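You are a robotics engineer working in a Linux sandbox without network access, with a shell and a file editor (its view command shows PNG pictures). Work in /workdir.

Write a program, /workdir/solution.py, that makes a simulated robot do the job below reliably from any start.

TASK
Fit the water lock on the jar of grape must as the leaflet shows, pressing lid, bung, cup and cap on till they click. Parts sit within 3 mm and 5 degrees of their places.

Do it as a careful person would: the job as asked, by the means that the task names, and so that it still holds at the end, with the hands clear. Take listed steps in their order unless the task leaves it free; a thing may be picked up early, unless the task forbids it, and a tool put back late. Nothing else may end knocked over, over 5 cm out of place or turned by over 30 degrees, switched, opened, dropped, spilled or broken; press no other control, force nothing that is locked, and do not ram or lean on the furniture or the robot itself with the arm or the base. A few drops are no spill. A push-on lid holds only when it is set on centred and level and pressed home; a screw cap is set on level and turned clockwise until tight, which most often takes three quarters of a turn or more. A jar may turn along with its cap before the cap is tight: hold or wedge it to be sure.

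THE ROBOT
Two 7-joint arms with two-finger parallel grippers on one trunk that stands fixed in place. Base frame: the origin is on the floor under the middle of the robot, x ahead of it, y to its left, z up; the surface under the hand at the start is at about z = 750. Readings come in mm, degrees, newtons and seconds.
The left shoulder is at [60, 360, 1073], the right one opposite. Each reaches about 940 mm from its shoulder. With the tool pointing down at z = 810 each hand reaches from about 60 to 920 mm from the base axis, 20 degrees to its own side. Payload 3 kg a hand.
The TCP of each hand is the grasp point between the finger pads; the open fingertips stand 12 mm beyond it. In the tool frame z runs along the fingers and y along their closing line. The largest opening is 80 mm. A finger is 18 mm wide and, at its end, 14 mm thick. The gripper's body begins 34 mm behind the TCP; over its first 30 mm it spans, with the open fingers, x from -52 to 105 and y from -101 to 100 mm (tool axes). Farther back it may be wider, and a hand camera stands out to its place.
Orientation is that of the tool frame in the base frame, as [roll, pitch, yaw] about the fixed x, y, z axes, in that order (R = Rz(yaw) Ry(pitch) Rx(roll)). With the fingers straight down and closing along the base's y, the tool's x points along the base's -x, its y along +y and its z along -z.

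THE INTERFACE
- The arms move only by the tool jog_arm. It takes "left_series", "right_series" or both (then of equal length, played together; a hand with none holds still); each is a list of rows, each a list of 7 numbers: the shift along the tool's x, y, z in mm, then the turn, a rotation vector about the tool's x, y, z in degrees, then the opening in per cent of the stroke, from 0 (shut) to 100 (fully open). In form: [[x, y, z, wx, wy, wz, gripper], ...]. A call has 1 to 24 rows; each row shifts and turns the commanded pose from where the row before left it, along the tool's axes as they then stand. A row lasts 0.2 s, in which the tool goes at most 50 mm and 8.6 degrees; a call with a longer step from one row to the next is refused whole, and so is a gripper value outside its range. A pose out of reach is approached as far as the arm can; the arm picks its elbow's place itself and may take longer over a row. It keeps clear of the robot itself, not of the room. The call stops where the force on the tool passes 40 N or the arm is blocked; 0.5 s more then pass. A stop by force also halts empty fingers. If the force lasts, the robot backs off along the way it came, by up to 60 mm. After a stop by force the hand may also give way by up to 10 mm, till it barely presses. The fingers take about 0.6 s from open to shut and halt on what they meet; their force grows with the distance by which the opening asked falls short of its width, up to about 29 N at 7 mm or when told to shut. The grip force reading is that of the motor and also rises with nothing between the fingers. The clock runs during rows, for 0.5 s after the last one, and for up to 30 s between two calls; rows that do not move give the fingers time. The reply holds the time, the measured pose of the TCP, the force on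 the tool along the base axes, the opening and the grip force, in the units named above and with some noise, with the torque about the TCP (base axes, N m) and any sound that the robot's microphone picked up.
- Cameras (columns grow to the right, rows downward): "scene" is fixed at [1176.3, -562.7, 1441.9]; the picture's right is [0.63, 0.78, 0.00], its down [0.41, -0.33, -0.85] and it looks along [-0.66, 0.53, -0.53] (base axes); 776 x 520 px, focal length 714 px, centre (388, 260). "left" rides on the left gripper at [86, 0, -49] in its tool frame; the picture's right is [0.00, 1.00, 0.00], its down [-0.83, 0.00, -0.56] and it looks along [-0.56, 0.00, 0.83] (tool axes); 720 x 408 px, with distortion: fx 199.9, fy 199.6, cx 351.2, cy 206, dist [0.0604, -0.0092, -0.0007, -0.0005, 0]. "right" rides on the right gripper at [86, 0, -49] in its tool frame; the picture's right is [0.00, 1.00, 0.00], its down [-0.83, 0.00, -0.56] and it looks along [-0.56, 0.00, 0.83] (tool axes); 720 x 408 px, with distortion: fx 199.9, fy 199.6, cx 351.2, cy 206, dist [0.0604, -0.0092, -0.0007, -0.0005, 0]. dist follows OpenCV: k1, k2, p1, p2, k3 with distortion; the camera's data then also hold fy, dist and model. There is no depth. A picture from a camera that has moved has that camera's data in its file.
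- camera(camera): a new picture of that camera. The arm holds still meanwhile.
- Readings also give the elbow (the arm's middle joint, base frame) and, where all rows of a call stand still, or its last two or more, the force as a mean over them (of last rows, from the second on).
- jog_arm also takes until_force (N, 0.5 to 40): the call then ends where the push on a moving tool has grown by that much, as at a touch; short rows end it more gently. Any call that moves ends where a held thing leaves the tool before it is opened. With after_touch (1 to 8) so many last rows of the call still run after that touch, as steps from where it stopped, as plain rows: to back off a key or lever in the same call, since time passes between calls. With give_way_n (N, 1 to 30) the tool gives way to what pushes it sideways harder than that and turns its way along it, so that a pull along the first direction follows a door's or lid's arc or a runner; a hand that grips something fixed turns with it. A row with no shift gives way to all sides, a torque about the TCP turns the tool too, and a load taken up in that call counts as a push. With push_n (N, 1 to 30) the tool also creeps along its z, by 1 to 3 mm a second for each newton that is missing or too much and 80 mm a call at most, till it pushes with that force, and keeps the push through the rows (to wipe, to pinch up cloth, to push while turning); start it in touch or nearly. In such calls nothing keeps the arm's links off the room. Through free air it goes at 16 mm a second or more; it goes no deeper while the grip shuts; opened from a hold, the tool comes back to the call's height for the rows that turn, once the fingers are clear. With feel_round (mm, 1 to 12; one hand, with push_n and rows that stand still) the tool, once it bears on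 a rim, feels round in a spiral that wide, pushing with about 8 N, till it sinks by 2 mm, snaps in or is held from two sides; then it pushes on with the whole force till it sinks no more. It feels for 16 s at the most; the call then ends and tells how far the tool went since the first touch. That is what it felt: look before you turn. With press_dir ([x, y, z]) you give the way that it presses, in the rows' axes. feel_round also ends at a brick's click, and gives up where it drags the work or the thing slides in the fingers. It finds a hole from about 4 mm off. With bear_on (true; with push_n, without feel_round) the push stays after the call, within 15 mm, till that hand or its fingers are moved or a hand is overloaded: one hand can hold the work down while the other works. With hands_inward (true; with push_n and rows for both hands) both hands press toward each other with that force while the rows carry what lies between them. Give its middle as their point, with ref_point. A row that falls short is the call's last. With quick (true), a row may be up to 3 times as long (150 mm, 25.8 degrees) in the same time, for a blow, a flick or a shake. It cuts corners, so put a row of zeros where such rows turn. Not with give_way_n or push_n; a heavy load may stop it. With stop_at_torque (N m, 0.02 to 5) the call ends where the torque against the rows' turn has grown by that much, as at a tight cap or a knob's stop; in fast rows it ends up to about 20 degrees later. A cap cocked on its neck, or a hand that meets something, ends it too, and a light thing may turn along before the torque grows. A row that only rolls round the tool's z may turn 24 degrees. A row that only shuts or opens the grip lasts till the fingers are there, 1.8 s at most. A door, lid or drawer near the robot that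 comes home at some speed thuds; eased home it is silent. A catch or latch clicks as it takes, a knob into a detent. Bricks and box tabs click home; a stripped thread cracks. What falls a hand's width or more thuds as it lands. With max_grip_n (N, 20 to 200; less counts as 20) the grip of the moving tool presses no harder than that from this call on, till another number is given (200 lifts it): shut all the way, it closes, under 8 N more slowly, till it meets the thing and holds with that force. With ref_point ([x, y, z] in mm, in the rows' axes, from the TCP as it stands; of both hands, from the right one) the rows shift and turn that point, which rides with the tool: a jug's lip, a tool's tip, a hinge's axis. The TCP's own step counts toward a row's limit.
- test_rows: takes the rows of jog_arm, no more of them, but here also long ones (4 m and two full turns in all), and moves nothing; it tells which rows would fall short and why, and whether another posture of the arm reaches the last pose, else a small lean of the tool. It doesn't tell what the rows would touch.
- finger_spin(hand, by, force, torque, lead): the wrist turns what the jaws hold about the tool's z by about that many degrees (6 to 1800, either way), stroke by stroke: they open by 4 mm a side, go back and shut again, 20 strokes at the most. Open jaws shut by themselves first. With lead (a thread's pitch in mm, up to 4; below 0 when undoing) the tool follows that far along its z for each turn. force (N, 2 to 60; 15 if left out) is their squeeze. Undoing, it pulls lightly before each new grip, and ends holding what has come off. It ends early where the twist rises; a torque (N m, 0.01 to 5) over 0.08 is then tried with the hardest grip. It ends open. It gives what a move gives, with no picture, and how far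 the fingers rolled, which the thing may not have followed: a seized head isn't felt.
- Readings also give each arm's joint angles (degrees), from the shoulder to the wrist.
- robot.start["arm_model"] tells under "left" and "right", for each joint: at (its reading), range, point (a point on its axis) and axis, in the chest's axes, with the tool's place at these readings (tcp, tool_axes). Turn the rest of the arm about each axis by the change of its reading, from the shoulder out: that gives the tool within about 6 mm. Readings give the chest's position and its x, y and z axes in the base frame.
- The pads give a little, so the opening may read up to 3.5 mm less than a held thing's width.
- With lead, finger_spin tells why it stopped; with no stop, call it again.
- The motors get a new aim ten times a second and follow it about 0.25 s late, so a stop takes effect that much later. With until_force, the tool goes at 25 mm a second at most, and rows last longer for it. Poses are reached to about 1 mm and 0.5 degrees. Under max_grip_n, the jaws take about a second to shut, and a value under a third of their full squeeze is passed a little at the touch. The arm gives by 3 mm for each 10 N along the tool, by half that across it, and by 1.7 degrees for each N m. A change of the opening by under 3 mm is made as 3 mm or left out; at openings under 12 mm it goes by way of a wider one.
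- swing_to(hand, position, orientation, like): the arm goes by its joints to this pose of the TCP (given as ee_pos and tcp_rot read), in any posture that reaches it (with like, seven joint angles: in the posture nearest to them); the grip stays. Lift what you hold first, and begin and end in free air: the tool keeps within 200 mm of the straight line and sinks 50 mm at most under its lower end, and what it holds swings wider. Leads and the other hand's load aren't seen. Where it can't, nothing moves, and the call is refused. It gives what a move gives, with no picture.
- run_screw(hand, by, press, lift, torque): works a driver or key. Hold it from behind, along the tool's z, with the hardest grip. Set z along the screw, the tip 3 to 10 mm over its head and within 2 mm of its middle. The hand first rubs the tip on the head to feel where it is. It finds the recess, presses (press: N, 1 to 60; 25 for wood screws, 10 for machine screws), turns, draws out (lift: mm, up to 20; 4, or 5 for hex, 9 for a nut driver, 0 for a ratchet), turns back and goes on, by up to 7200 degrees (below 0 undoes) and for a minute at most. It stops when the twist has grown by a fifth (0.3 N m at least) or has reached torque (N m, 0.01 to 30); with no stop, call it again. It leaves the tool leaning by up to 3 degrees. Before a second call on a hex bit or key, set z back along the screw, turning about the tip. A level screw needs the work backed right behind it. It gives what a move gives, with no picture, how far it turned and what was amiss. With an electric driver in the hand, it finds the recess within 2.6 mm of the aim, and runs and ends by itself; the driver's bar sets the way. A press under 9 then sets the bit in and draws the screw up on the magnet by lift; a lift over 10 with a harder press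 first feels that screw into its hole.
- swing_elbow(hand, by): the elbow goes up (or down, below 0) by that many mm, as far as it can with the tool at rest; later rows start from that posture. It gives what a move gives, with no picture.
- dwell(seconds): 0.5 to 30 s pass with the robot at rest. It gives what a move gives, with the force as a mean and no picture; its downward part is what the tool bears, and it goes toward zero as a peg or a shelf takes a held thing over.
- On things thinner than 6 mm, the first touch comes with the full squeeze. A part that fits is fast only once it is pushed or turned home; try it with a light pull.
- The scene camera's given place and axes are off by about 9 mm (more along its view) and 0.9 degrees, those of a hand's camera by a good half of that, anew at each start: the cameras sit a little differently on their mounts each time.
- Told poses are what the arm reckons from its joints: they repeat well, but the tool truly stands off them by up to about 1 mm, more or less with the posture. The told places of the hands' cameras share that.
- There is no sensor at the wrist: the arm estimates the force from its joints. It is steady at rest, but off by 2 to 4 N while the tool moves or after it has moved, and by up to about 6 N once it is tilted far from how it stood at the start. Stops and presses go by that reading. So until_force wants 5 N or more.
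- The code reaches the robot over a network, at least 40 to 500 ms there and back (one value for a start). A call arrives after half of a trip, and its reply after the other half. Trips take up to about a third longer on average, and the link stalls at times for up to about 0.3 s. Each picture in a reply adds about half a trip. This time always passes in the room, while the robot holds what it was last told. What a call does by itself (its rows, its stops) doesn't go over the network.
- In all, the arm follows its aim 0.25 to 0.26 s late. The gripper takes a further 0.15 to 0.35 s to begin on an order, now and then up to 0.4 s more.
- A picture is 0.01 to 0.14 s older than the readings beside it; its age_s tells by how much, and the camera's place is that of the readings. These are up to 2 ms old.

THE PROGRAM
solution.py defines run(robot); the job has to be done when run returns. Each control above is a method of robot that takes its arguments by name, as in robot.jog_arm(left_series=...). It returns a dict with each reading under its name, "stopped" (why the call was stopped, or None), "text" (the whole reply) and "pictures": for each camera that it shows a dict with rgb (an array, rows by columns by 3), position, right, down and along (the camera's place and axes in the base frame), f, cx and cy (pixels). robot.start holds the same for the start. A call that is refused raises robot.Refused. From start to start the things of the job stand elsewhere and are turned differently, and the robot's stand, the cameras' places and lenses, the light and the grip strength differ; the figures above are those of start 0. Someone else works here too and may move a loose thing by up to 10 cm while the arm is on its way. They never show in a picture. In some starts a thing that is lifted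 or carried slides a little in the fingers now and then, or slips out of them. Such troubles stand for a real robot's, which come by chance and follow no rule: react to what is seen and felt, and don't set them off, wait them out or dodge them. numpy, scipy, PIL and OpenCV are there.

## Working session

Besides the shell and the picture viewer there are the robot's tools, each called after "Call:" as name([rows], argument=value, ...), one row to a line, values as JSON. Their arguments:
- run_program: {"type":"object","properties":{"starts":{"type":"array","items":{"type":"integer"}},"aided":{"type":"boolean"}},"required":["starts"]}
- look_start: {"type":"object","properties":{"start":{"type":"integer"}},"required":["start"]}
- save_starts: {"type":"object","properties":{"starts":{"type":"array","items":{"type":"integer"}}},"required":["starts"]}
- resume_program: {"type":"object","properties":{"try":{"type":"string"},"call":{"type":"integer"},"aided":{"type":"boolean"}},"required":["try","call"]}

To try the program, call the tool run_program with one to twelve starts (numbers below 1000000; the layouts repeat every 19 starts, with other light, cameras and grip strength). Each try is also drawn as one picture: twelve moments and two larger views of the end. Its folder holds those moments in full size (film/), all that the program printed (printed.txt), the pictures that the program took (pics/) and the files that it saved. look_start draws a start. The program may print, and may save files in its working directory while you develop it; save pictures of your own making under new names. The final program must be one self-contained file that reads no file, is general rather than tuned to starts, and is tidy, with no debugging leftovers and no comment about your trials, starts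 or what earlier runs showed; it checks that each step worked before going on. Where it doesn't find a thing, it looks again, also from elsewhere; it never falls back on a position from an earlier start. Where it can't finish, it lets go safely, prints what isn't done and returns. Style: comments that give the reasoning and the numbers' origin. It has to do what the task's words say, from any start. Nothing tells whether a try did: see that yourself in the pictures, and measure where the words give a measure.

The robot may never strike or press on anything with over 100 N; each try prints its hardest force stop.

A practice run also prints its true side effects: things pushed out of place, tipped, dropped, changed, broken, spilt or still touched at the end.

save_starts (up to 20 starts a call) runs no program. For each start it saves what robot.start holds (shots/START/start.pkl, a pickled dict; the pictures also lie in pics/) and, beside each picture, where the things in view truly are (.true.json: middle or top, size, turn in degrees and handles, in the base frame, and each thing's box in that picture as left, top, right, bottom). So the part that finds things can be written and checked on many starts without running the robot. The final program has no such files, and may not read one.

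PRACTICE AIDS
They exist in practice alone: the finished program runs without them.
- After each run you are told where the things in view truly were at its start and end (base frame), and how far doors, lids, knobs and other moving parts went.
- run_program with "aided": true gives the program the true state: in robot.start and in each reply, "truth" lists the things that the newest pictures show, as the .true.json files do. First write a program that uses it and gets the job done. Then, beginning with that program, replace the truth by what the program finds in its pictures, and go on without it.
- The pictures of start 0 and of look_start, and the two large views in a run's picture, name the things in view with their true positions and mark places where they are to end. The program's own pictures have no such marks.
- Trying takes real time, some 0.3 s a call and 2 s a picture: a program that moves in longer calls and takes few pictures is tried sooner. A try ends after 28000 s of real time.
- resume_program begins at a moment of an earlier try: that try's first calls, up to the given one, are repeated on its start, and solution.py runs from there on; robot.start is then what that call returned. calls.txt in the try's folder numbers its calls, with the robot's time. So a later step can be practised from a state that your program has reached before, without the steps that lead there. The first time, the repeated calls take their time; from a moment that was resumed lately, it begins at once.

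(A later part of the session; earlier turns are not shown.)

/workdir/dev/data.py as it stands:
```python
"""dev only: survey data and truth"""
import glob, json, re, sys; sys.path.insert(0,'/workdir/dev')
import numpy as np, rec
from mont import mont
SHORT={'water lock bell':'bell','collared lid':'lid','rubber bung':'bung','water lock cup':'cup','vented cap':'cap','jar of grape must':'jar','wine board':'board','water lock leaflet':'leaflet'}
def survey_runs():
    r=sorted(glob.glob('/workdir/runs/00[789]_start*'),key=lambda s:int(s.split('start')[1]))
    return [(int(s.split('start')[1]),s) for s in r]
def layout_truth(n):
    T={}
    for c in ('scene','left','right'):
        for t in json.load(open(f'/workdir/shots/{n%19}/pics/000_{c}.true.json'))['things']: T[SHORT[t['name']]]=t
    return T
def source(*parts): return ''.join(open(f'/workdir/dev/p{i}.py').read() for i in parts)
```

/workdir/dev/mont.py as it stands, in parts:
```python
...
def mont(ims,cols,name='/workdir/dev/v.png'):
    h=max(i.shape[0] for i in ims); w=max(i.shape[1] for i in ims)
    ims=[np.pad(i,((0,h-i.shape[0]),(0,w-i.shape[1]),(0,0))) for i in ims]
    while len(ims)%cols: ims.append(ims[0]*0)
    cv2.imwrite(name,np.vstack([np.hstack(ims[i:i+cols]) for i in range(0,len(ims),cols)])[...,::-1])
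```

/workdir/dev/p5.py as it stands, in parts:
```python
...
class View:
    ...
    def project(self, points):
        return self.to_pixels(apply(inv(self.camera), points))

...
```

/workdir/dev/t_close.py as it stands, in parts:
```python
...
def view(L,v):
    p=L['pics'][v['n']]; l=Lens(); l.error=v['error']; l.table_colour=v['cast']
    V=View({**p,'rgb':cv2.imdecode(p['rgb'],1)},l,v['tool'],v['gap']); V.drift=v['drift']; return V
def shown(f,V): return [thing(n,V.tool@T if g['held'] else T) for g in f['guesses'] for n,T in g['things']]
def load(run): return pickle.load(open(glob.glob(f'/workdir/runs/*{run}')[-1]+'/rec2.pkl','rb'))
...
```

```bash
cd /workdir/dev; cat p8.py
```

```text
# ------------------------------------------------------------------------------------- the job

# Nothing on the table stands higher than the leaflet, so the survey keeps over this roof.
ROOF = Block("roof", shift([700, 0, TABLE]), [(500, 275), (-500, 275), (-500, 0), (500, 0)], 2400)
# Survey views for the left hand, as the eye's place from the jar and the tool's yaw; the right
# hand's are mirrored.  They go round the jar, so that nothing stays behind it.
SURVEY = (((-150, 100, 1140), 0), ((-10, 240, 1130), -80), ((120, 70, 1140), -160))
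BELL_RISE = 30.0             # the bell is let go at most this far over its seat


def flat_ways(name):
    """The ways to put a part down: standing, or lying with its top toward the robot, as that is
    the easiest to take for seating.  The cup can't stand on its stem."""
    standing = [np.eye(4)] * (name != "cup")
    lying = [turn(Z, yaw) @ turn(Y, LYING[name][0]) for yaw in (180, 135, 225, 90, 270) if name in LYING]
    return [Round(name, T) for T in standing + lying]


class Job:
    def __init__(self, robot):
        self.robot, self.driver = robot, Driver(robot)
        self.lenses = {hand: Lens() for hand in HANDS}
        self.first = {name: View(picture, Lens()) for name, picture in robot.start["pictures"].items()}
        self.mounts = {hand: inv(self.first[hand].told) @ self.driver.tool(hand) for hand in HANDS}
        self.things = {}                         # each thing by its name, as last seen
        self.home = []                           # the parts that are fitted
        self.views = []                          # the newest survey
        self.troubles = 0

    # -- what is where
    def around(self, *left_out):
        return [thing for name, thing in self.things.items() if name not in left_out]

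    def seat(self, name, rise=0.0):
        return Round(name, moved(self.things["jar"].T, (SEAT[name] + rise) * Z))

    def stack(self):
        """The jar and what is fixed on it; the bell is loose."""
        return [self.things["jar"]] + [self.seat(name) for name in self.home if name != "bell"]

    def stack_guess(self, mm):
        return Guess(self.stack(), (mm, mm, 0.4), 0.15)

    def keep_stack(self, guess):
        self.things["jar"] = Round("jar", shift([*guess.things[-1].middle[:2], BOARD]))
        self.things.update({name: self.seat(name) for name in self.home})

    # -- looking
    def look(self, hand):
        view = View(self.robot.camera(camera=hand)["pictures"][hand], self.lenses[hand],
                    gap=self.driver.gap(hand))
        view.tool = view.told @ self.mounts[hand]
        return view

    def look_from(self, hand, eyes, target, yaw, things):
        """A picture of the target from the first of the eyes that the arm reaches with ease."""
        driver = self.driver
        yaws, tilts = (a.ravel() for a in np.meshgrid(np.arange(-180, 180, 20), np.arange(-50, 41, 10)))
        for eye in eyes:
            tools = tool_down(yaw + yaws, tilts)
            tools[:, :3, 3] = eye - tools[:, :3, :3] @ CAMERA_AT
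            # The picture is freest a little above its middle, away from the fingers.
            off = angle_between(unit(target - eye) @ tools[:, :3, :3], CAMERA_ALONG + [0.15, 0, 0.1])
            fit_for_it = (off < 25) & (driver.hand_room(hand, tools, things, driver.OPEN) > 10)
            if fit_for_it.any():
                q, cost = driver.postures(hand, tools[fit_for_it], things)
                cost += (off[fit_for_it] / 20) ** 2 + np.abs(yaws[fit_for_it]) / 40
                if cost.min() < 6:
                    driver.bring(hand, q[cost.argmin()], things)
                    driver.jaws(hand, driver.OPEN)
                    return [self.look(hand)]
        return []

    def survey(self, centre):
        views = []
        for hand in HANDS:
            if self.driver.load[hand] is None:
                mirror = np.array([1, SIDE[hand], 1])
                for eye, yaw in SURVEY:
                    eyes = [centre + eye * mirror - back * X for back in (0, 50, 100, 150)]
                    views += self.look_from(hand, eyes, centre + mirror * [0, 60, TABLE],
                                            SIDE[hand] * yaw, [ROOF])
        for lens in self.lenses.values():
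            own = [view.table_colour() for view in views if view.lens is lens]
            if lens.table_colour is None and own:
                lens.table_colour = np.median(own, 0)
        return views

    def take_stock(self):
        """Find everything afresh; for what is missing, look again from further to the sides."""
        driver = self.driver
        for hand in HANDS:
            if driver.hand_room(hand, driver.tool(hand), [ROOF], driver.OPEN, driver.load[hand]) < 10:
                driver.park(hand, self.around())
        jar = self.things.get("jar") or find_jar(list(self.first.values()), False)
        centre = np.array([650.0, 0, 0]) if jar is None else jar.middle * [1, 1, 0]
        held = [load.name for load in driver.load.values() if load]
        wanted = ["jar", "board"] + [name for name in ORDER if name not in self.home + held]
        self.views = []
        for aside in (0, 200, -200):
            self.views += self.survey(centre + aside * Y)
            self.things = {}
            self.find_all(wanted[2:])
            missing = [name for name in wanted if name not in self.things]
            if not missing:
                return
        if set(missing) & set(wanted[:2] if held else wanted[:3]):
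            raise Trouble("not found: " + ", ".join(missing))

    def find_all(self, loose):
        views, things = self.views, self.things
        jar = find_jar(views, "lid" in self.home)
        board = jar and find_board(views, [jar], jar.middle)
        if not board:
            return
        things["jar"] = jar
        # The jar and the board are large and plain: they set the cameras right for all the rest.
        stack, board = self.stack_guess(10), Guess([board], (10, 10, 0.3), (0.1, 0.1, 3))
        fit([stack, board], views, reaches=(12, 9, 6, 4, 3, 2), calibrate=True)
        self.keep_stack(stack)
        tall = self.stack()
        leaflet = find_leaflet(views, tall, jar.middle)
        if leaflet:
            guess = Guess([leaflet], (8, 8, 0.5), (0.3, 0.3, 3))
            fit([guess], views, tall, (6, 4, 3, 2))
            things["leaflet"] = guess.things[0]
            tall += guess.things
        things["board"] = board.things[0]
        parts = [find_part(name, views, tall, jar.middle) for name in loose]
        guesses = [Guess([at_rest(part, things["board"])], (3, 3, 1), (2, 2, 4)) for part in parts if part]
        fit([stack, board] + guesses, views, tall[len(stack.things):], (3, 2, 1.5), calibrate=True)
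        self.keep_stack(stack)
        things["board"] = board.things[0]
        things.update({g.things[0].name: at_rest(g.things[0], things["board"]) for g in guesses})
        holder = find_holder(views, tall, things["board"])
        if holder:
            things["holder"] = holder

    # -- planning
    def direct_carries(self, part):
        """Ways to take the part as it lies and to seat it with the same grasp, the best first."""
        name = part.name
        goal = self.seat(name, BELL_RISE * (name == "bell"))
        grips = seating_grips(name, goal, self.stack())
        takes = [hold for hand in HANDS for hold in holds(self.driver, hand, part, grips, self.around(name))]
        return carries(self.driver, takes, grips, goal, self.around(name))

    def free_places(self, part, ways):
        """Poses in which the part could rest on bare ground with room all round, the best first."""
        board, jar = self.things["board"], self.things["jar"]
        spots = np.array([jar.middle * [1, 1, 0] + [x, y, BOARD - 4]
                          for x in range(-300, 151, 25) for y in range(-400, 401, 25)])
        size = np.hypot(part.radius, part.height / 2)
        rims = spots[:, None] + ring(size + 12, 0)
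        on_board = (board.distance(rims) < 0).all(1)
        spots[:, 2] = np.where(on_board, BOARD, TABLE)
        others = self.around(part.name, "board")
        bare = np.where(on_board, *(votes(ground, self.views, self.stack(), spots[:, None] + disc(size + 12, 0))
                                    .mean(1) for ground in ("board", "table")))
        room = np.min([thing.distance(spots + 20 * Z) - (50 if thing.middle[2] > 800 else 0)
                       for thing in others], 0)
        cost = (2 * want(room, size + 15, size + 70) + np.abs(spots[:, 0] - 580) / 150
                + np.linalg.norm(spots - part.middle, axis=1) / 300)
        cost[(bare < 0.6) | (~on_board & (board.distance(spots + 4 * Z) < size + 25))] = np.inf
        for _ in range(4):
            if np.isfinite(cost.min()):
                spot = spots[cost.argmin()]
                cost[np.linalg.norm(spots - spot, axis=1) < 80] = np.inf
                for way in ways:
                    yield way.at(moved(way.T, [*(spot - way.middle)[:2], spot[2] - way.lowest()]))

    def better_place(self, part, takes, grips, cost_now):
        """(take, leave, place) that moves the part to where it is easier to take; else None."""
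        best = None
        for place in itertools.islice(self.free_places(part, flat_ways(part.name)), 14):
            moves = carries(self.driver, takes, grips, place, self.around(part.name))
            then = moves and self.direct_carries(place)
            # A second handling has to be worth its own risk.
            if then and max(moves[0][0], then[0][0]) + 1.5 < cost_now:
                cost_now, best = max(moves[0][0], then[0][0]) + 1.5, (*moves[0][1:], place)
                if cost_now < min(take.cost for take in takes) + 3:
                    break
        return best

    # -- taking and leaving
    def measure_loose(self, name, views):
        """Fit a loose part to close pictures; it may have been moved since it was last seen."""
        guess = Guess([self.things[name]], (3, 3, 1), (2, 2, 4))
        fit([guess], views, self.around(name, "board"), (7, 5, 3, 2))
        if guess.agreement < 0.7 * FOUND[name] or np.linalg.norm(guess.change[:3]) > 7:
            raise Trouble(f"the {name} is not where it was seen")
        self.things[name] = at_rest(guess.things[0], self.things["board"])

    def take(self, name, hold):
        driver, hand = self.driver, hold.hand
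        grip = inv(self.things[name].T) @ hold.tool
        driver.bring(hand, hold.above, self.around())
        driver.jaws(hand, hold.opening)
        for height in (22, 0):
            self.measure_loose(name, [self.look(hand)])
            if driver.line(hand, moved(self.things[name].T @ grip, height * Z), 5, until_force=8):
                raise Trouble(f"the fingers met something on their way to the {name}")
        driver.settle(hand, self.things[name].T @ grip)
        self.measure_loose(name, [self.look(hand)])
        driver.jaws(hand, 0)
        self.check_grip(hand, name)
        # The jaws draw the part's axis into the plane midway between them.
        part = self.things.pop(name)
        T = inv(driver.tool(hand)) @ part.T
        axis, band = unit(T[:3, 2] * [1, 0, 1]), np.clip(grip[2, 3], *BAND[name][1:3])
        foot = (T[:3, 3] + band * T[:3, 2]) * [1, 0, 1] - band * axis
        driver.load[hand] = part.at(pose(np.column_stack([np.cross(Y, axis), Y, axis]), foot))
        driver.line(hand, moved(driver.tool(hand), APPROACH * Z), 12)
        self.measure_held(hand, self.look(hand))

    def check_grip(self, hand, name):
        # The pads give by 1 mm, and the rubber bung squashes by 6 more.
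        if not -10 < self.driver.gap(hand) - 2 * BAND[name][0] < 2.5:
            self.driver.load[hand] = None
            raise Trouble(f"the jaws read {self.driver.gap(hand):.0f} mm: they don't hold the {name}")

    def held_guess(self, part):
        """A held part can slide and turn between the pads, but not out of their middle plane."""
        return Guess([part], (2.5, 0.3, 2.5), (0.3, 4, 0.3), held=True)

    def measure_held(self, hand, view):
        """Fit the held part to a picture; gives how far it is from where it was thought to be."""
        part = self.driver.load[hand]
        self.check_grip(hand, part.name)
        guess = self.held_guess(part)
        fit([guess], [view], reaches=(8, 5, 3, 2))
        if guess.agreement < FOUND[part.name]:
            guesses = [self.held_guess(part.at(shift([x, 0, z]) @ turn(Y, pitch) @ part.T))
                       for x in (-5, 0, 5) for z in (-6, 0, 6) for pitch in (-20, -10, 0, 10, 20)]
            for slid in guesses:
                fit([slid], [view], reaches=(6, 4, 3, 2))
            guess = max([guess] + guesses, key=lambda g: g.agreement + 0.05 * (g is guess))
        print('   held', part.name, guess.things[0].middle.round(1), np.degrees(np.arctan2(*guess.things[0].axis[::2])).round(1), round(guess.agreement, 2), guess.seen, (guess.things[0].middle - part.middle).round(1))
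        if guess.agreement < 0.6 * FOUND[part.name]:
            raise Trouble(f"the {part.name} is not seen as it should be in the hand")
        self.driver.load[hand] = guess.things[0]
        return np.abs(apply(guess.things[0].T - part.T, part.balls()[:, :3])).max()

    def leaves(self, hand, goal):
        """How the hand can bring the part to the goal as it now holds it: one hold, or none."""
        grip = Grips(inv(self.driver.load[hand].T)[None], np.zeros(1), np.zeros(1))
        # The last 3 mm are left to the touch.
        return holds(self.driver, hand, goal.at(moved(goal.T, 3 * Z)), grip, self.around())

    def tool_for(self, hand, goal, like):
        """The tool pose that puts the held part at the goal, rolled as near to a pose as can be."""
        tools = goal.T @ turn(Z, np.arange(0, 360, 0.5)) @ inv(self.driver.load[hand].T)
        return tools[np.sum(tools[:, :3, :3] * like[:3, :3], (1, 2)).argmax()]

    def let_go(self, hand, name):
        driver = self.driver
        driver.jaws(hand, 2 * BAND[name][0] + 9)
        driver.load[hand] = None
        driver.line(hand, moved(driver.tool(hand), APPROACH * Z), 12)

    def put_down(self, place, hold):
        driver, hand = self.driver, hold.hand
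        driver.bring(hand, hold.above, self.around())
        self.measure_held(hand, self.look(hand))
        tool = self.tool_for(hand, place, hold.tool)
        if not driver.line(hand, moved(tool, 10 * Z), 12, until_force=8):
            driver.line(hand, moved(tool, -1 * Z), 1.5, until_force=5)
        self.things[place.name] = place
        self.let_go(hand, place.name)

    # -- fitting
    def aim(self, name, hold):
        """Measure the held part and the stack in the same pictures, so that the camera's own
        error drops out; ends just over the seat, and gives the tool pose for the part at home."""
        driver, hand = self.driver, hold.hand
        driver.bring(hand, hold.above, self.around())
        driver.jaws(hand, 0)
        top = max(thing.T[2, 3] + thing.height for thing in self.stack())
        entry = top - self.seat(name).T[2, 3]
        above = driver.tool(hand)
        # The first picture is taken from further over the jar, where the part hides less of it.
        toward = -unit(above[:3, :3] @ CAMERA_AT * [1, 1, 0])
        stops = [moved(above, by * toward) for by in (45, 25)]
        stops = [T for T in stops if self.reaches(hand, T)][:1]
        views = []
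        for stop in stops + [None, None]:
            if stop is None:
                rise = entry + (7 if views[len(stops):] else 25)
                stop = self.tool_for(hand, self.seat(name, rise), hold.tool)
            driver.settle(hand, stop, 1.0)
            view = self.look(hand)
            slid = self.measure_held(hand, view) > 2.5
            views = [view] if slid else views + [view]
            stack, held = self.stack_guess(3), self.held_guess(driver.load[hand])
            fit([stack], [view], [driver.load[hand].at(view.tool @ driver.load[hand].T)], (9, 6, 4, 3, 2))
            if stack.seen > 25 and stack.agreement < 0.35:
                raise Trouble("the jar is not where it was seen")
            fit([stack, held], views, reaches=(3, 2, 1.5), calibrate=True)
            self.keep_stack(stack)
            driver.load[hand] = held.things[0]
        tool = self.tool_for(hand, self.seat(name), hold.tool)
        driver.settle(hand, moved(tool, (entry + 4) * Z))
        return tool, entry

    def reaches(self, hand, tool):
        """Whether the hand can go straight to a pose nearby, clear of everything."""
        driver = self.driver
        way = blend(driver.tool(hand), tool, 4)
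        return (np.isfinite(driver.follow(hand, driver.joints(hand)[None], way[:, None], self.around())[1][0])
                and driver.hand_room(hand, way, self.around(), driver.gap(hand), driver.load[hand]).min() > 6)

    def press(self, hand, newtons, rows):
        driver = self.driver
        down = (-Z @ driver.tool(hand)[:3, :3]).tolist()
        driver.jog(hand, driver.still(hand, rows), push_n=newtons, press_dir=down)

    def press_home(self, name, hold):
        driver, hand = self.driver, hold.hand
        tool, entry = self.aim(name, hold)
        driver.heard = ""
        driver.line(hand, moved(tool, -1 * Z), 2, until_force=6)
        print(name, 'touch', (driver.tool(hand) - tool)[:3, 3].round(1), driver.force(hand), driver.heard)
        for newtons in (16, 24, 30):
            if "snap" not in driver.heard:
                self.press(hand, newtons, 8)
                print(name, newtons, (driver.tool(hand) - tool)[:3, 3].round(1), driver.force(hand), driver.heard)
        clicked = "snap" in driver.heard
        self.let_go(hand, name)
        if not clicked:
            raise Trouble(f"the {name} did not click")

    def drop_in(self, name, hold):
        driver, hand = self.driver, hold.hand
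        tool, entry = self.aim(name, hold)
        fingers = finger_balls(driver.gap(hand))
        lowest = (apply(tool, fingers[:, :3])[:, 2] - fingers[:, 3]).min()
        rim = self.seat("cup").T[2, 3] + self.seat("cup").height
        tool = moved(tool, max(0, rim + 2 - lowest) * Z)
        if driver.line(hand, tool, 3, until_force=5):
            raise Trouble("the bell met something on its way into the cup")
        driver.settle(hand, tool)
        self.let_go(hand, name)

    def inspect(self, name, hand):
        """Two close looks from different sides; gives how far (mm, degrees) the part is from home."""
        seat = self.seat(name)
        top = seat.T[:3, 3] + max(seat.height, 52 * (name == "bell")) * Z
        views = []
        for yaw in (0, -70 * SIDE[hand]):
            eyes = [top + turn(Z, yaw)[:3, :3] @ [-back, 0, up] for back, up in
                    ((45 if name == "bell" else 80, 110), (60 if name == "bell" else 110, 150))]
            views += self.look_from(hand, eyes, top, yaw, self.around() + [seat])
        stack, part = self.stack_guess(3), Guess([seat], 3, 3)
        fit([stack, part], views, reaches=(6, 4, 3, 2, 1.5))
        self.keep_stack(stack)
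        print(name, 'inspect', len(views), (part.things[0].middle - self.seat(name).middle).round(1), angle_between(part.things[0].axis, Z).round(1), round(part.agreement, 2), round(stack.agreement, 2))

    def fetch(self, name):
        """Take the part so that it can be seated, or else move it to where that can be done."""
        part = self.things[name]
        ways = self.direct_carries(part)
        cost = ways[0][0] if ways else np.inf
        if cost > 4.5:
            grips = all_grips(name)
            takes = [hold for hand in HANDS for hold in holds(self.driver, hand, part, grips, self.around(name))]
            move = takes and self.better_place(part, takes, grips, cost)
            if move:
                print(f"Moving the {name} to where it is easier to take.")
                self.take(name, move[0])
                self.put_down(move[2], move[1])
                return self.take_stock()
        if not ways:
            raise Trouble(f"no hand can take the {name} where it lies")
        print(name, ways[0][1].hand, round(cost, 1), ways[0][1].lean)
        self.take(name, ways[0][1])

    def set_aside(self, hand):
        """Put what the hand holds on a free place."""
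        part = self.driver.load[hand]
        for place in self.free_places(part.at(self.driver.tool(hand) @ part.T), flat_ways(part.name)):
            for hold in self.leaves(hand, place):
                return self.put_down(place, hold)
        raise Trouble(f"there is no place to put the {part.name} down")

    def fit_held(self, hand):
        name = self.driver.load[hand].name
        leaves = self.leaves(hand, self.seat(name, BELL_RISE * (name == "bell")))
        if not leaves:
            self.set_aside(hand)
            raise Trouble(f"the {name} could not be seated as it sat in the hand")
        (self.drop_in if name == "bell" else self.press_home)(name, leaves[0])
        self.inspect(name, hand)
        self.home.append(name)
        self.things[name] = self.seat(name)
        print(f"The {name} is fitted.")

    def back_off(self):
        """After a trouble: open a hand that holds nothing, and draw a low hand straight up."""
        driver = self.driver
        for hand in HANDS:
            if driver.tool(hand)[2, 3] < 1060:
                if driver.load[hand] is None and driver.asked[hand] == 0:
                    driver.jaws(hand, driver.gap(hand) + 16)
                up = moved(driver.tool(hand), APPROACH * Z)
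                driver.line(hand, up, 12, until_force=15)

    def run(self):
        driver, lost = self.driver, True
        for _ in range(24):
            if len(self.home) == len(ORDER):
                break
            try:
                if lost:
                    self.take_stock()
                lost = False
                busy = [hand for hand in HANDS if driver.load[hand]]
                if busy:
                    self.fit_held(busy[0])
                else:
                    self.fetch(ORDER[len(self.home)])
            except Trouble as trouble:
                print(f"Trouble: {trouble}.")
                self.back_off()
                lost = True
                self.troubles += 1
                if self.troubles > 3:
                    break
        for hand in HANDS:
            driver.park(hand, self.around())


def run(robot):
    Job(robot).run()
```

```bash
cd /workdir/dev; cat rec.py x_rec.py t_close.py t_fit.py; ls ../runs
```

```text
"""dev only: records what a run saw"""
import pickle, cv2, numpy as np
class Rec:
    def __init__(s, robot): s._r=robot; s.start=robot.start; s.Refused=robot.Refused; s.log=[]; s.tag=''
    def __getattr__(s, name):
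        f=getattr(s._r,name)
        def call(**kw):
            r=f(**kw); d=dict(r)
            d['pictures']={c:{**p,'rgb':cv2.imencode('.png',p['rgb'])[1]} for c,p in r.get('pictures',{}).items()}
            s.log.append((name,kw,s.tag,d)); return r
        return call
    def save(s,name='rec.pkl'): pickle.dump(dict(start=dict(s.start),log=s.log),open(name,'wb'))
def load(run):
    """-> start, list of (camera, picture, readings, tag, truth)"""
    L=pickle.load(open(run+'/rec.pkl','rb')); now=L['start']; out=[]
    for name,kw,tag,d in L['log']:
        if 'left_ee_pos' in d: now=d
        for c,p in d['pictures'].items():
            out.append((c,{**p,'rgb':cv2.imdecode(p['rgb'],1)},now,tag,d.get('truth')))
    return L['start'],out

SHORT={'water lock bell':'bell','collared lid':'lid','rubber bung':'bung','water lock cup':'cup','vented cap':'cap','jar of grape must':'jar','wine board':'board','water lock leaflet':'leaflet'}
class Light(Rec):
    """records readings and numbers the pictures (the run's pics/ folder has them)"""
    def __init__(s,robot):
        Rec.__init__(s,robot); s.truth={}; s.pics=[]; s.see(robot.start)
    def see(s,d):
        for t in d.get('truth') or []: s.truth[SHORT.get(t['name'],t['name'])]=t
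    def __getattr__(s,name):
        f=getattr(s._r,name)
        def call(**kw):
            r=f(**kw); s.see(r); d=dict(r); d['pictures']={}
            for c,p in r.get('pictures',{}).items():
                p['n']=len(s.pics); s.pics.append({**p,'rgb':cv2.imencode('.png',p['rgb'])[1],'call':len(s.log),'cam':c})
            s.log.append((name,kw,s.tag,d)); return r
        return call
def instrument(G):
    import inspect, copy
    fit,init,run0=G['fit'],G['View'].__init__,G['run']; out=[]; R=[]
    def spy(guesses,views,others=(),*a,**k):
        before=[[(t.name,t.T) for t in g.things] for g in guesses]
        fit(guesses,views,others,*a,**k); who=inspect.stack()[1].function
        if who=='find_part': return
        out.append(dict(who=who,i=len(R[0].log),truth=dict(R[0].truth),others=[(t.name,t.T) for t in others],
            guesses=[dict(held=g.held,before=b,things=[(t.name,t.T) for t in g.things],agreement=g.agreement,seen=g.seen) for g,b in zip(guesses,before)],
            views=[dict(n=v.n,error=v.lens.error.copy(),drift=v.drift.copy(),cast=v.lens.table_colour,tool=v.tool,gap=v.gap) for v in views]))
    def keep(self,picture,*a,**k): init(self,picture,*a,**k); self.n=picture.get('n')
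    G['View'].__init__=keep; G['fit']=spy
    def run(robot):
        R.append(Light(robot))
        try: run0(R[0])
        finally: pickle.dump(dict(start=dict(robot.start),log=R[0].log,pics=R[0].pics,fits=out),open('rec2.pkl','wb'))
    return run


import sys; sys.path.insert(0,'/workdir/dev')
import rec as _rec
run = _rec.instrument(globals())
from t_fit import *
import pickle
def thing(n,T): return board_at(T) if n=='board' else leaflet_at(T) if n=='leaflet' else Round(n,T)
def view(L,v):
    p=L['pics'][v['n']]; l=Lens(); l.error=v['error']; l.table_colour=v['cast']
    V=View({**p,'rgb':cv2.imdecode(p['rgb'],1)},l,v['tool'],v['gap']); V.drift=v['drift']; return V
def shown(f,V): return [thing(n,V.tool@T if g['held'] else T) for g in f['guesses'] for n,T in g['things']]
def load(run): return pickle.load(open(glob.glob(f'/workdir/runs/*{run}')[-1]+'/rec2.pkl','rb'))
if __name__=='__main__':
    L=load(sys.argv[1]); F=L['fits']; ims=[]
    for name in sys.argv[2:]:
        A=[f for f in F if f['who']=='aim' and len(f['guesses'])==2 and f['guesses'][1]['things'][0][0]==name][-1]
        I=[f for f in F if f['who']=='inspect' and f['guesses'][1]['things'][0][0]==name][-1]
        for f,vs in ((A,[A['views'][0],A['views'][-1]]),(I,I['views'][:1])):
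            for v in vs:
                V=view(L,v); T=shown(f,V); foc=T[-1]
                if f is A: foc=foc.at(moved(foc.T,-15*Z))
                ims.append(draw(V,T,foc,half=80 if f is A else 50,zoom=2.8 if f is A else 4.48))
    mont(ims,3)
from t_col import *
import time
def draw(v,things,focus,half=40,zoom=4,reach=2):
    c=v.project(focus.middle[None])[0]; 
    M=np.array([[zoom,0,zoom*(half-c[0])],[0,zoom,zoom*(half-c[1])]])
    im=cv2.warpAffine(v.rgb,M,(int(2*half*zoom),)*2,flags=cv2.INTER_CUBIC).clip(0,255).astype(np.uint8)
    for t in things:
        if t.name in('leaflet',) and t is not focus: continue
        P,n,f,w,o=match_edges(v,t,things,reach)
        if not len(P): continue
        for u,fi,wi in zip(v.project(P),f,w):
            cv2.circle(im,tuple((M@[*u,1]).round().astype(int)),1,(0,255,0) if wi>0.2 and abs(fi)<0.7 else (255,255,0) if wi>0.2 else (255,0,0),-1)
    return im
def truth_things(n):
    T=layout_truth(n); j=T['jar']; sg=np.sign(j['yaw'])
    out={'jar':Round('jar',shift([*j['centre'][:2],758])),'board':board_at(shift([j['centre'][0]+20*sg,j['centre'][1],750]))}
    out['holder']=Round('holder',shift(out['board'].middle+[-70*sg,120*sg,8]))
    for k in('lid','bung','bell','cap'):
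        if T[k]['tilt']==0: out[k]=Round(k,shift([*T[k]['centre'][:2],758]))
    return out
if __name__=='__main__':
  for n,run in survey_runs()[:10]:
    s,V,lens=views_of(run); V=V[:6]
    for c in HANDS: lens[c].table_colour=np.median([v.table_colour() for v in V if v.name==c],0)
    TT=truth_things(n); t0=time.time()
    G={k:Guess([t],(10,10,0.5 if k=='board' else 3),(.1,.1,3) if k in('board','jar','holder') else 5) for k,t in TT.items()}
    fit(list(G.values()),V,reaches=(9,6,4,3,2,1.5),calibrate=True)
    print(n,round(time.time()-t0,1),*[f"{k}{np.round(g.things[0].middle-TT[k].middle,1)}{g.agreement:.2f}" for k,g in G.items()])
    print('    ',*[f"{np.round(lens[c].error[:3,3],1)} {Rotation.from_matrix(lens[c].error[:3,:3]).as_rotvec(degrees=True).round(2)} sd{np.sqrt(np.diag(inv(lens[c].information)))[:3].round(1)}" for c in HANDS])
002_start4
003_start4
004_start15
005_start15
006_start15
007_start19
007_start30
008_start20
008_start21
008_start22
008_start23
008_start24
008_start25
008_start26
008_start27
008_start28
009_start29
009_start31
009_start32
009_start33
009_start34
009_start35
009_start36
009_start37
010_start47
011_start47
012_start38
012_start40
012_start45
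```

```bash
cd /workdir/dev; cat t_col.py mont.py; python t_close.py 012_start38 lid bung cup; python - <<'P'
import pickle
L=pickle.load(open('/workdir/runs/012_start38/rec2.pkl','rb'))
for f in L['fits']:
    if f['who']=='inspect':
        print(f['i'],[v['n'] for v in f['views']]); 
print(f['truth'])
P
```

```text
from data import *
exec(source(1,2,3,4,5,6))
def views_of(run):
    s,V=rec.load(run); lens={c:Lens() for c in ('left','right','scene')}; out=[]
    for c,p,now,tag,tr in V:
        T=None if c=='scene' else pose(Rotation.from_euler('xyz',now[c+'_tcp_rot'],degrees=True).as_matrix(),now[c+'_ee_pos'])
        v=View(p,lens[c],T,now.get(c+'_finger_gap',80)); v.name=c; v.tag=tag; v.truth=tr; v.now=now; out.append(v)
    return s,out,lens
if __name__=='__main__':
    R={}
    for n,run in survey_runs():
        s,V,lens=views_of(run); T=layout_truth(n); jar=Round('jar',shift([*T['jar']['centre'][:2],758]))
        for c in lens: lens[c].table_colour=np.median([v.table_colour() for v in V if v.name==c],0)
        for v in V:
            R.setdefault('tablechroma',[]).append([*chroma_of(v.table_colour()),v.table_colour().sum()/3])
            P={k:np.array(T[k]['centre'],float) for k in ('bell','cup','cap','bung')}
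            P['lid']=np.array(T['lid']['centre'])+[0,30,0.]; P['must']=jar.T[:3,3]+[0,0,115]; P['wood']=jar.T[:3,3]+[0,-90*np.sign(T['jar']['yaw']),0]
            P['bung']=P['bung']+[0,0,5]
            for k,p in P.items():
                if v.name=='scene' and k!='must': continue
                if not v.sees(p[None],[] if k=='must' else [jar],12)[0]: continue
                u=v.project(p[None])[0].round().astype(int); C=np.stack(v.colour(),-1)
                R.setdefault(k,[]).append(np.median(C[u[1]-2:u[1]+3,u[0]-2:u[0]+3].reshape(-1,3),0))
    for k,r in R.items():
        r=np.array(r); print(k.ljust(12),len(r),*[np.percentile(r[:,i],[3,15,50,85,97]).round(2) for i in range(3)])
import sys,pickle,cv2,numpy as np
def shots(run):
    L=pickle.load(open(run+'/log.pkl','rb'))
    return [(e[1],e[2],e[3]['pictures'][e[1]]) for e in L['log'] if e[0]=='shot']
def mont(ims,cols,name='/workdir/dev/v.png'):
    h=max(i.shape[0] for i in ims); w=max(i.shape[1] for i in ims)
    ims=[np.pad(i,((0,h-i.shape[0]),(0,w-i.shape[1]),(0,0))) for i in ims]
    while len(ims)%cols: ims.append(ims[0]*0)
    cv2.imwrite(name,np.vstack([np.hstack(ims[i:i+cols]) for i in range(0,len(ims),cols)])[...,::-1])
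71 [13, 14]
253 [46, 47]
305 [55, 56]
356 [64, 65]
400 [73, 74]
{'bell': {'name': 'water lock bell', 'centre': [571.0, 24.0, 978.0], 'size': [23.0, 23.0, 40.0], 'yaw': -19.0, 'tilt': 0, 'foot_top_z': [958.0, 998.0]}, 'lid': {'name': 'collared lid', 'centre': [570.0, 25.0, 928.0], 'size': [89.0, 89.0, 29.0], 'yaw': 89.0, 'tilt': 0, 'foot_top_z': [913.0, 942.0]}, 'bung': {'name': 'rubber bung', 'centre': [571.0, 24.0, 941.0], 'size': [34.0, 34.0, 26.0], 'yaw': 30.0, 'tilt': 0, 'foot_top_z': [928.0, 954.0]}, 'cup': {'name': 'water lock cup', 'centre': [571.0, 24.0, 969.0], 'size': [42.0, 42.0, 81.0], 'yaw': 13.0, 'tilt': 0, 'foot_top_z': [928.0, 1009.0]}, 'cap': {'name': 'vented cap', 'centre': [571.0, 24.0, 1006.0], 'size': [48.0, 48.0, 14.0], 'yaw': 107.0, 'tilt': 0, 'foot_top_z': [999.0, 1013.0]}, 'leaflet': {'name': 'water lock leaflet', 'centre': [327.0, -226.0, 883.0], 'size': [420.0, 193.0, 265.0], 'yaw': 95.0, 'tilt': 0, 'foot_top_z': [750.0, 1015.0]}, 'jar': {'name': 'jar of grape must', 'centre': [570.0, 25.0, 840.0], 'size': [112.0, 112.0, 165.0], 'yaw': 90.0, 'tilt': 0, 'foot_top_z': [758.0, 923.0]}, 'board': {'name': 'wine board', 'centre': [590.0, 25.0, 768.0], 'size': [420.0, 260.0, 36.0], 'yaw': 90.0, 'tilt': 0, 'foot_top_z': [750.0, 786.0]}, 'dairy board': {'name': 'dairy board', 'centre': [690.0, 165.0, 444.0], 'size': [800.0, 330.0, 28.0], 'yaw': 90.0, 'tilt': 0, 'foot_top_z': [430.0, 458.0]}, 'scrap tray': {'name': 'scrap tray', 'centre': [815.0, -645.0, 764.0], 'size': [85.0, 110.0, 28.0], 'yaw': 90.0, 'tilt': 0, 'foot_top_z': [750.0, 778.0]}}
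```

View /workdir/dev/v.png

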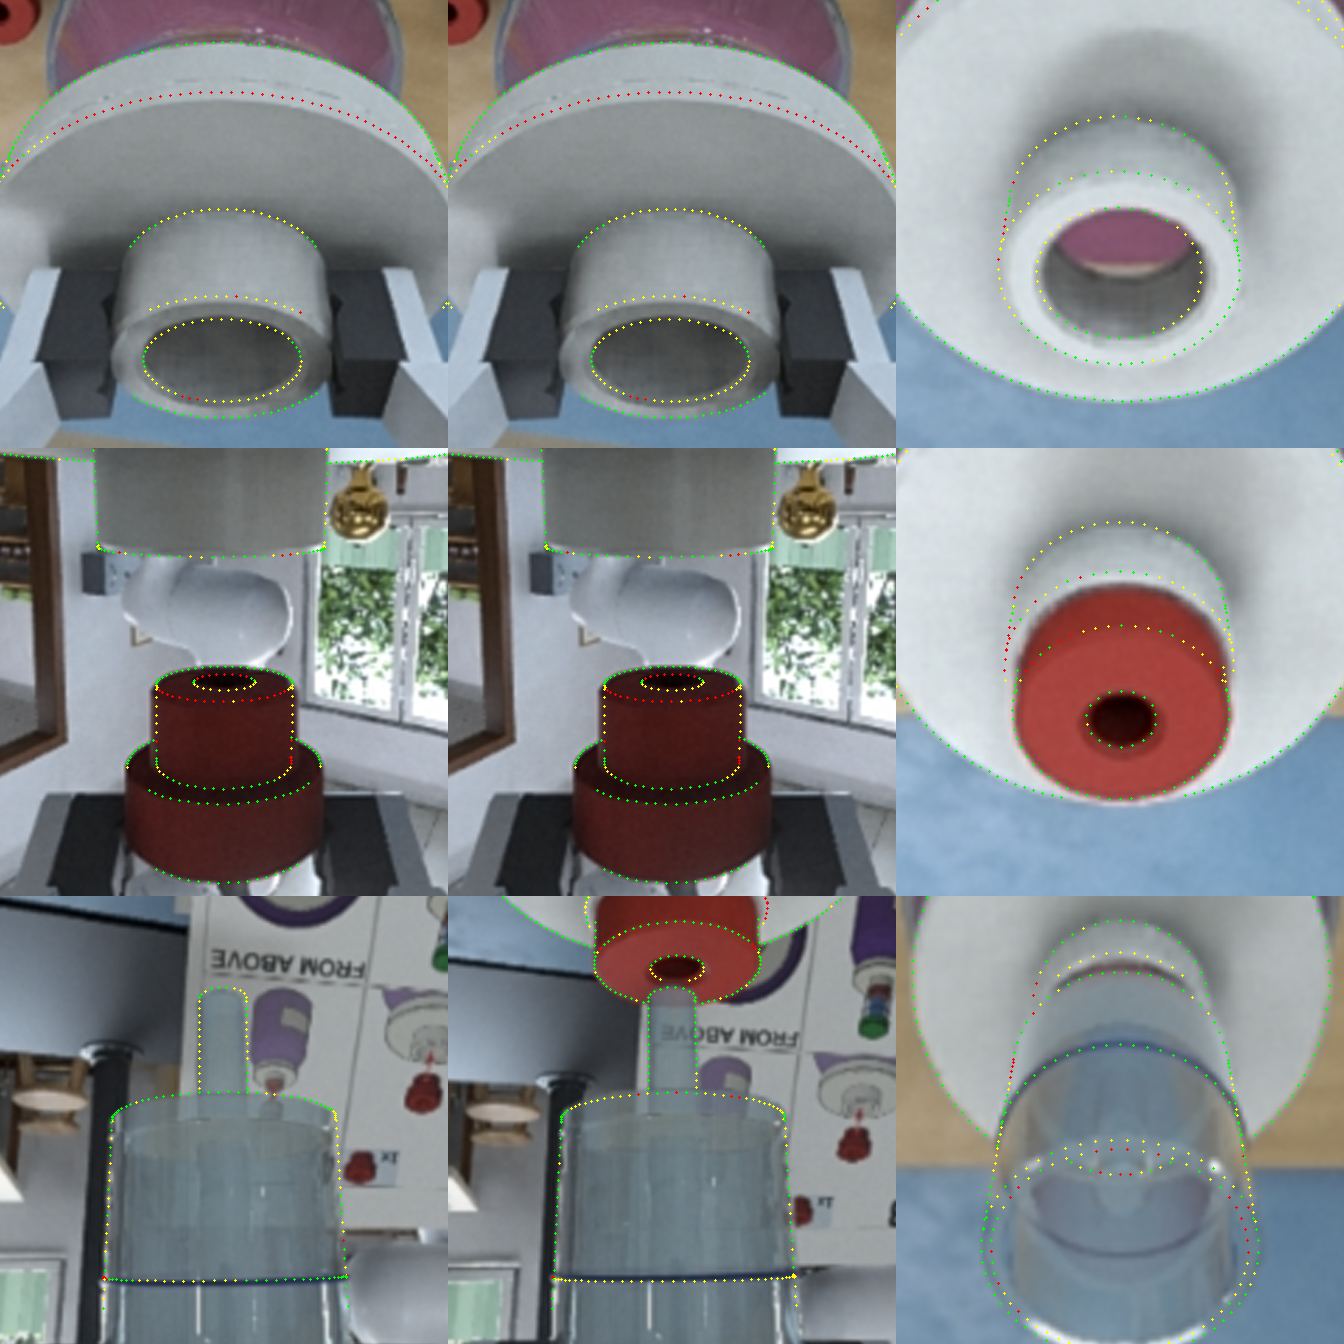

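```bash
cd /workdir/dev; cat > t_raw.py <<'P'
from t_close import *
def crop(V,p,half,size=440):
    c=V.project(p[None])[0]; z=size/2/half
    M=np.array([[z,0,z*(half-c[0])],[0,z,z*(half-c[1])]])
    im=cv2.warpAffine(V.rgb,M,(size,size),flags=cv2.INTER_CUBIC)
    lo,hi=np.percentile(im,[1,99]); return (255*((im-lo)/(hi-lo)).clip(0,1)**0.8).astype(np.uint8)
if __name__=='__main__':
  ims=[]
  for run in ('012_start38','012_start40','012_start45'):
    L=load(run); F=L['fits']
    for name in sys.argv[1:]:
        for who,k in(('measure_loose',0),('measure_held',0),('inspect',1)):
            A=[f for f in F if f['who']==who and f['guesses'][k]['things'][0][0]==name]
            if not A: ims.append(np.zeros((440,440,3),np.uint8)); continue
            f=A[-1] if who!='measure_loose' else A[1]; V=view(L,f['views'][-1]); t=shown(f,V)[-1]
            d=np.linalg.norm(t.middle-V.eye); ims.append(crop(V,t.middle,1.25*np.hypot(t.radius,t.height/2)*200/d))
  mont(ims,3)
P
python t_raw.py lid
```

```text
(no output)
```

View /workdir/dev/v.png

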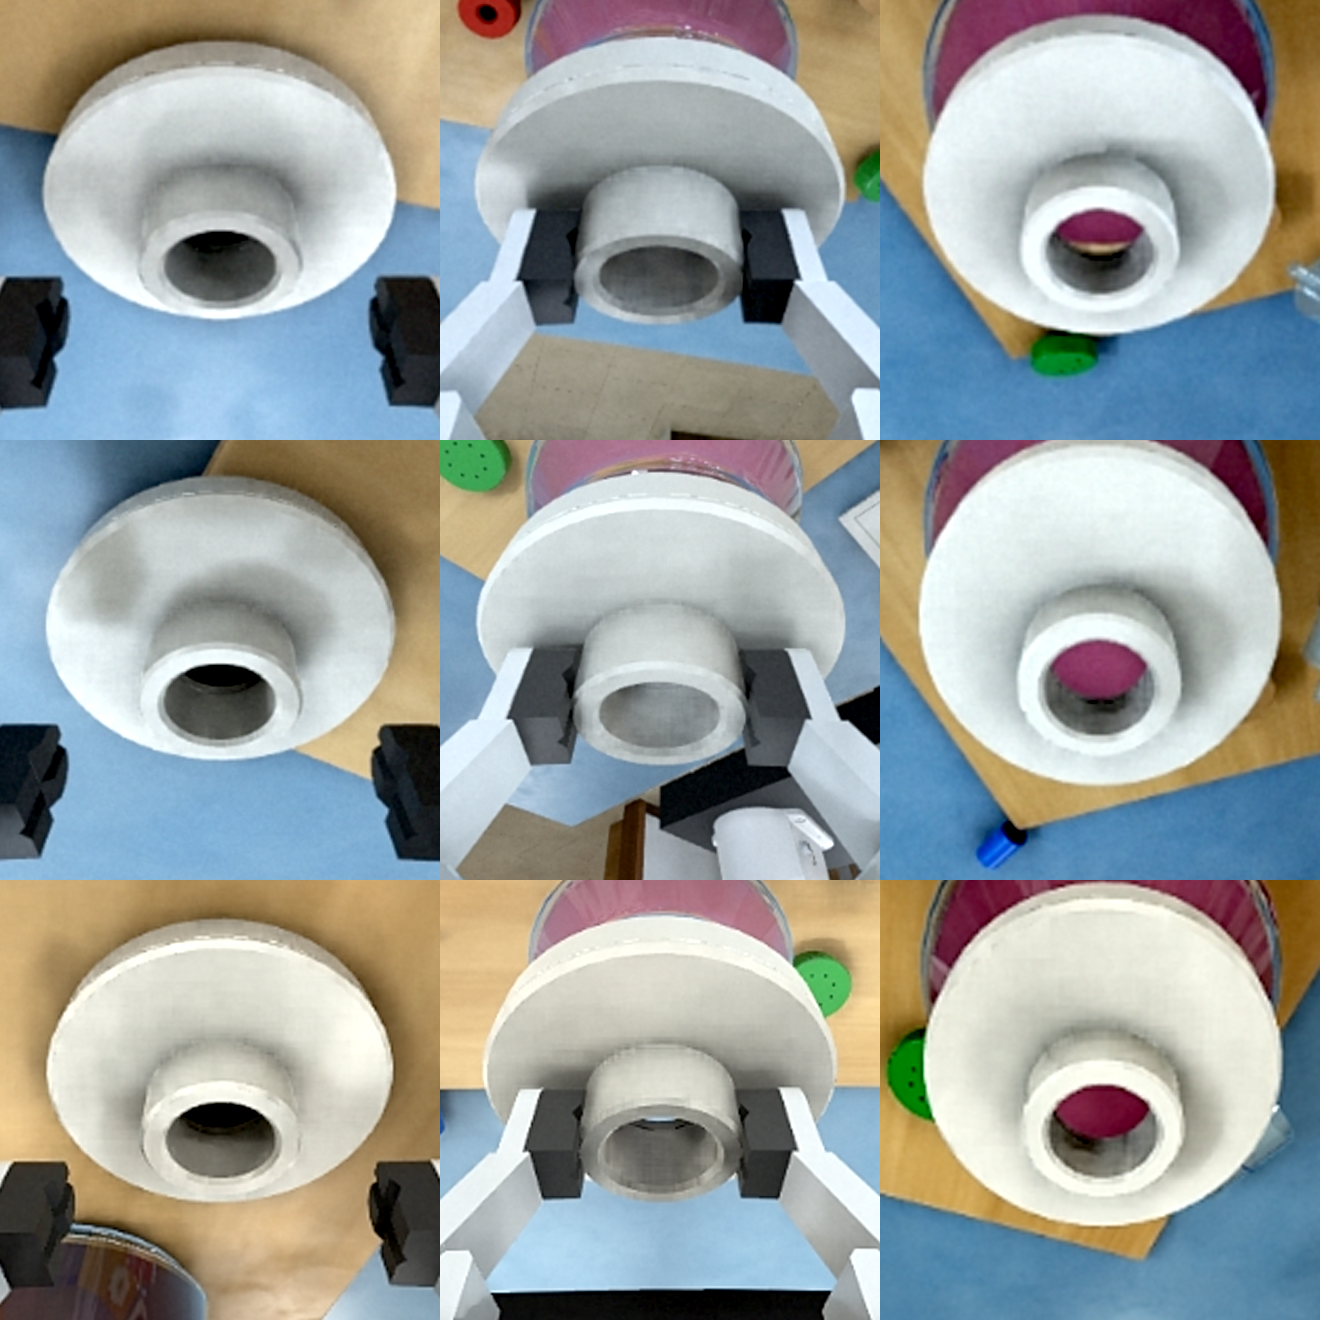

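```bash
cd /workdir/dev; sed -i "s/for run in ('012_start38','012_start40','012_start45')/for run in ('012_start38','012_start40')/" t_raw.py; python t_raw.py bung cup; python -c "
import cv2; a=cv2.imread('v.png'); cv2.imwrite('v.png',cv2.resize(a,None,fx=.8,fy=.8,interpolation=cv2.INTER_AREA))"
```

```text
(no output)
```

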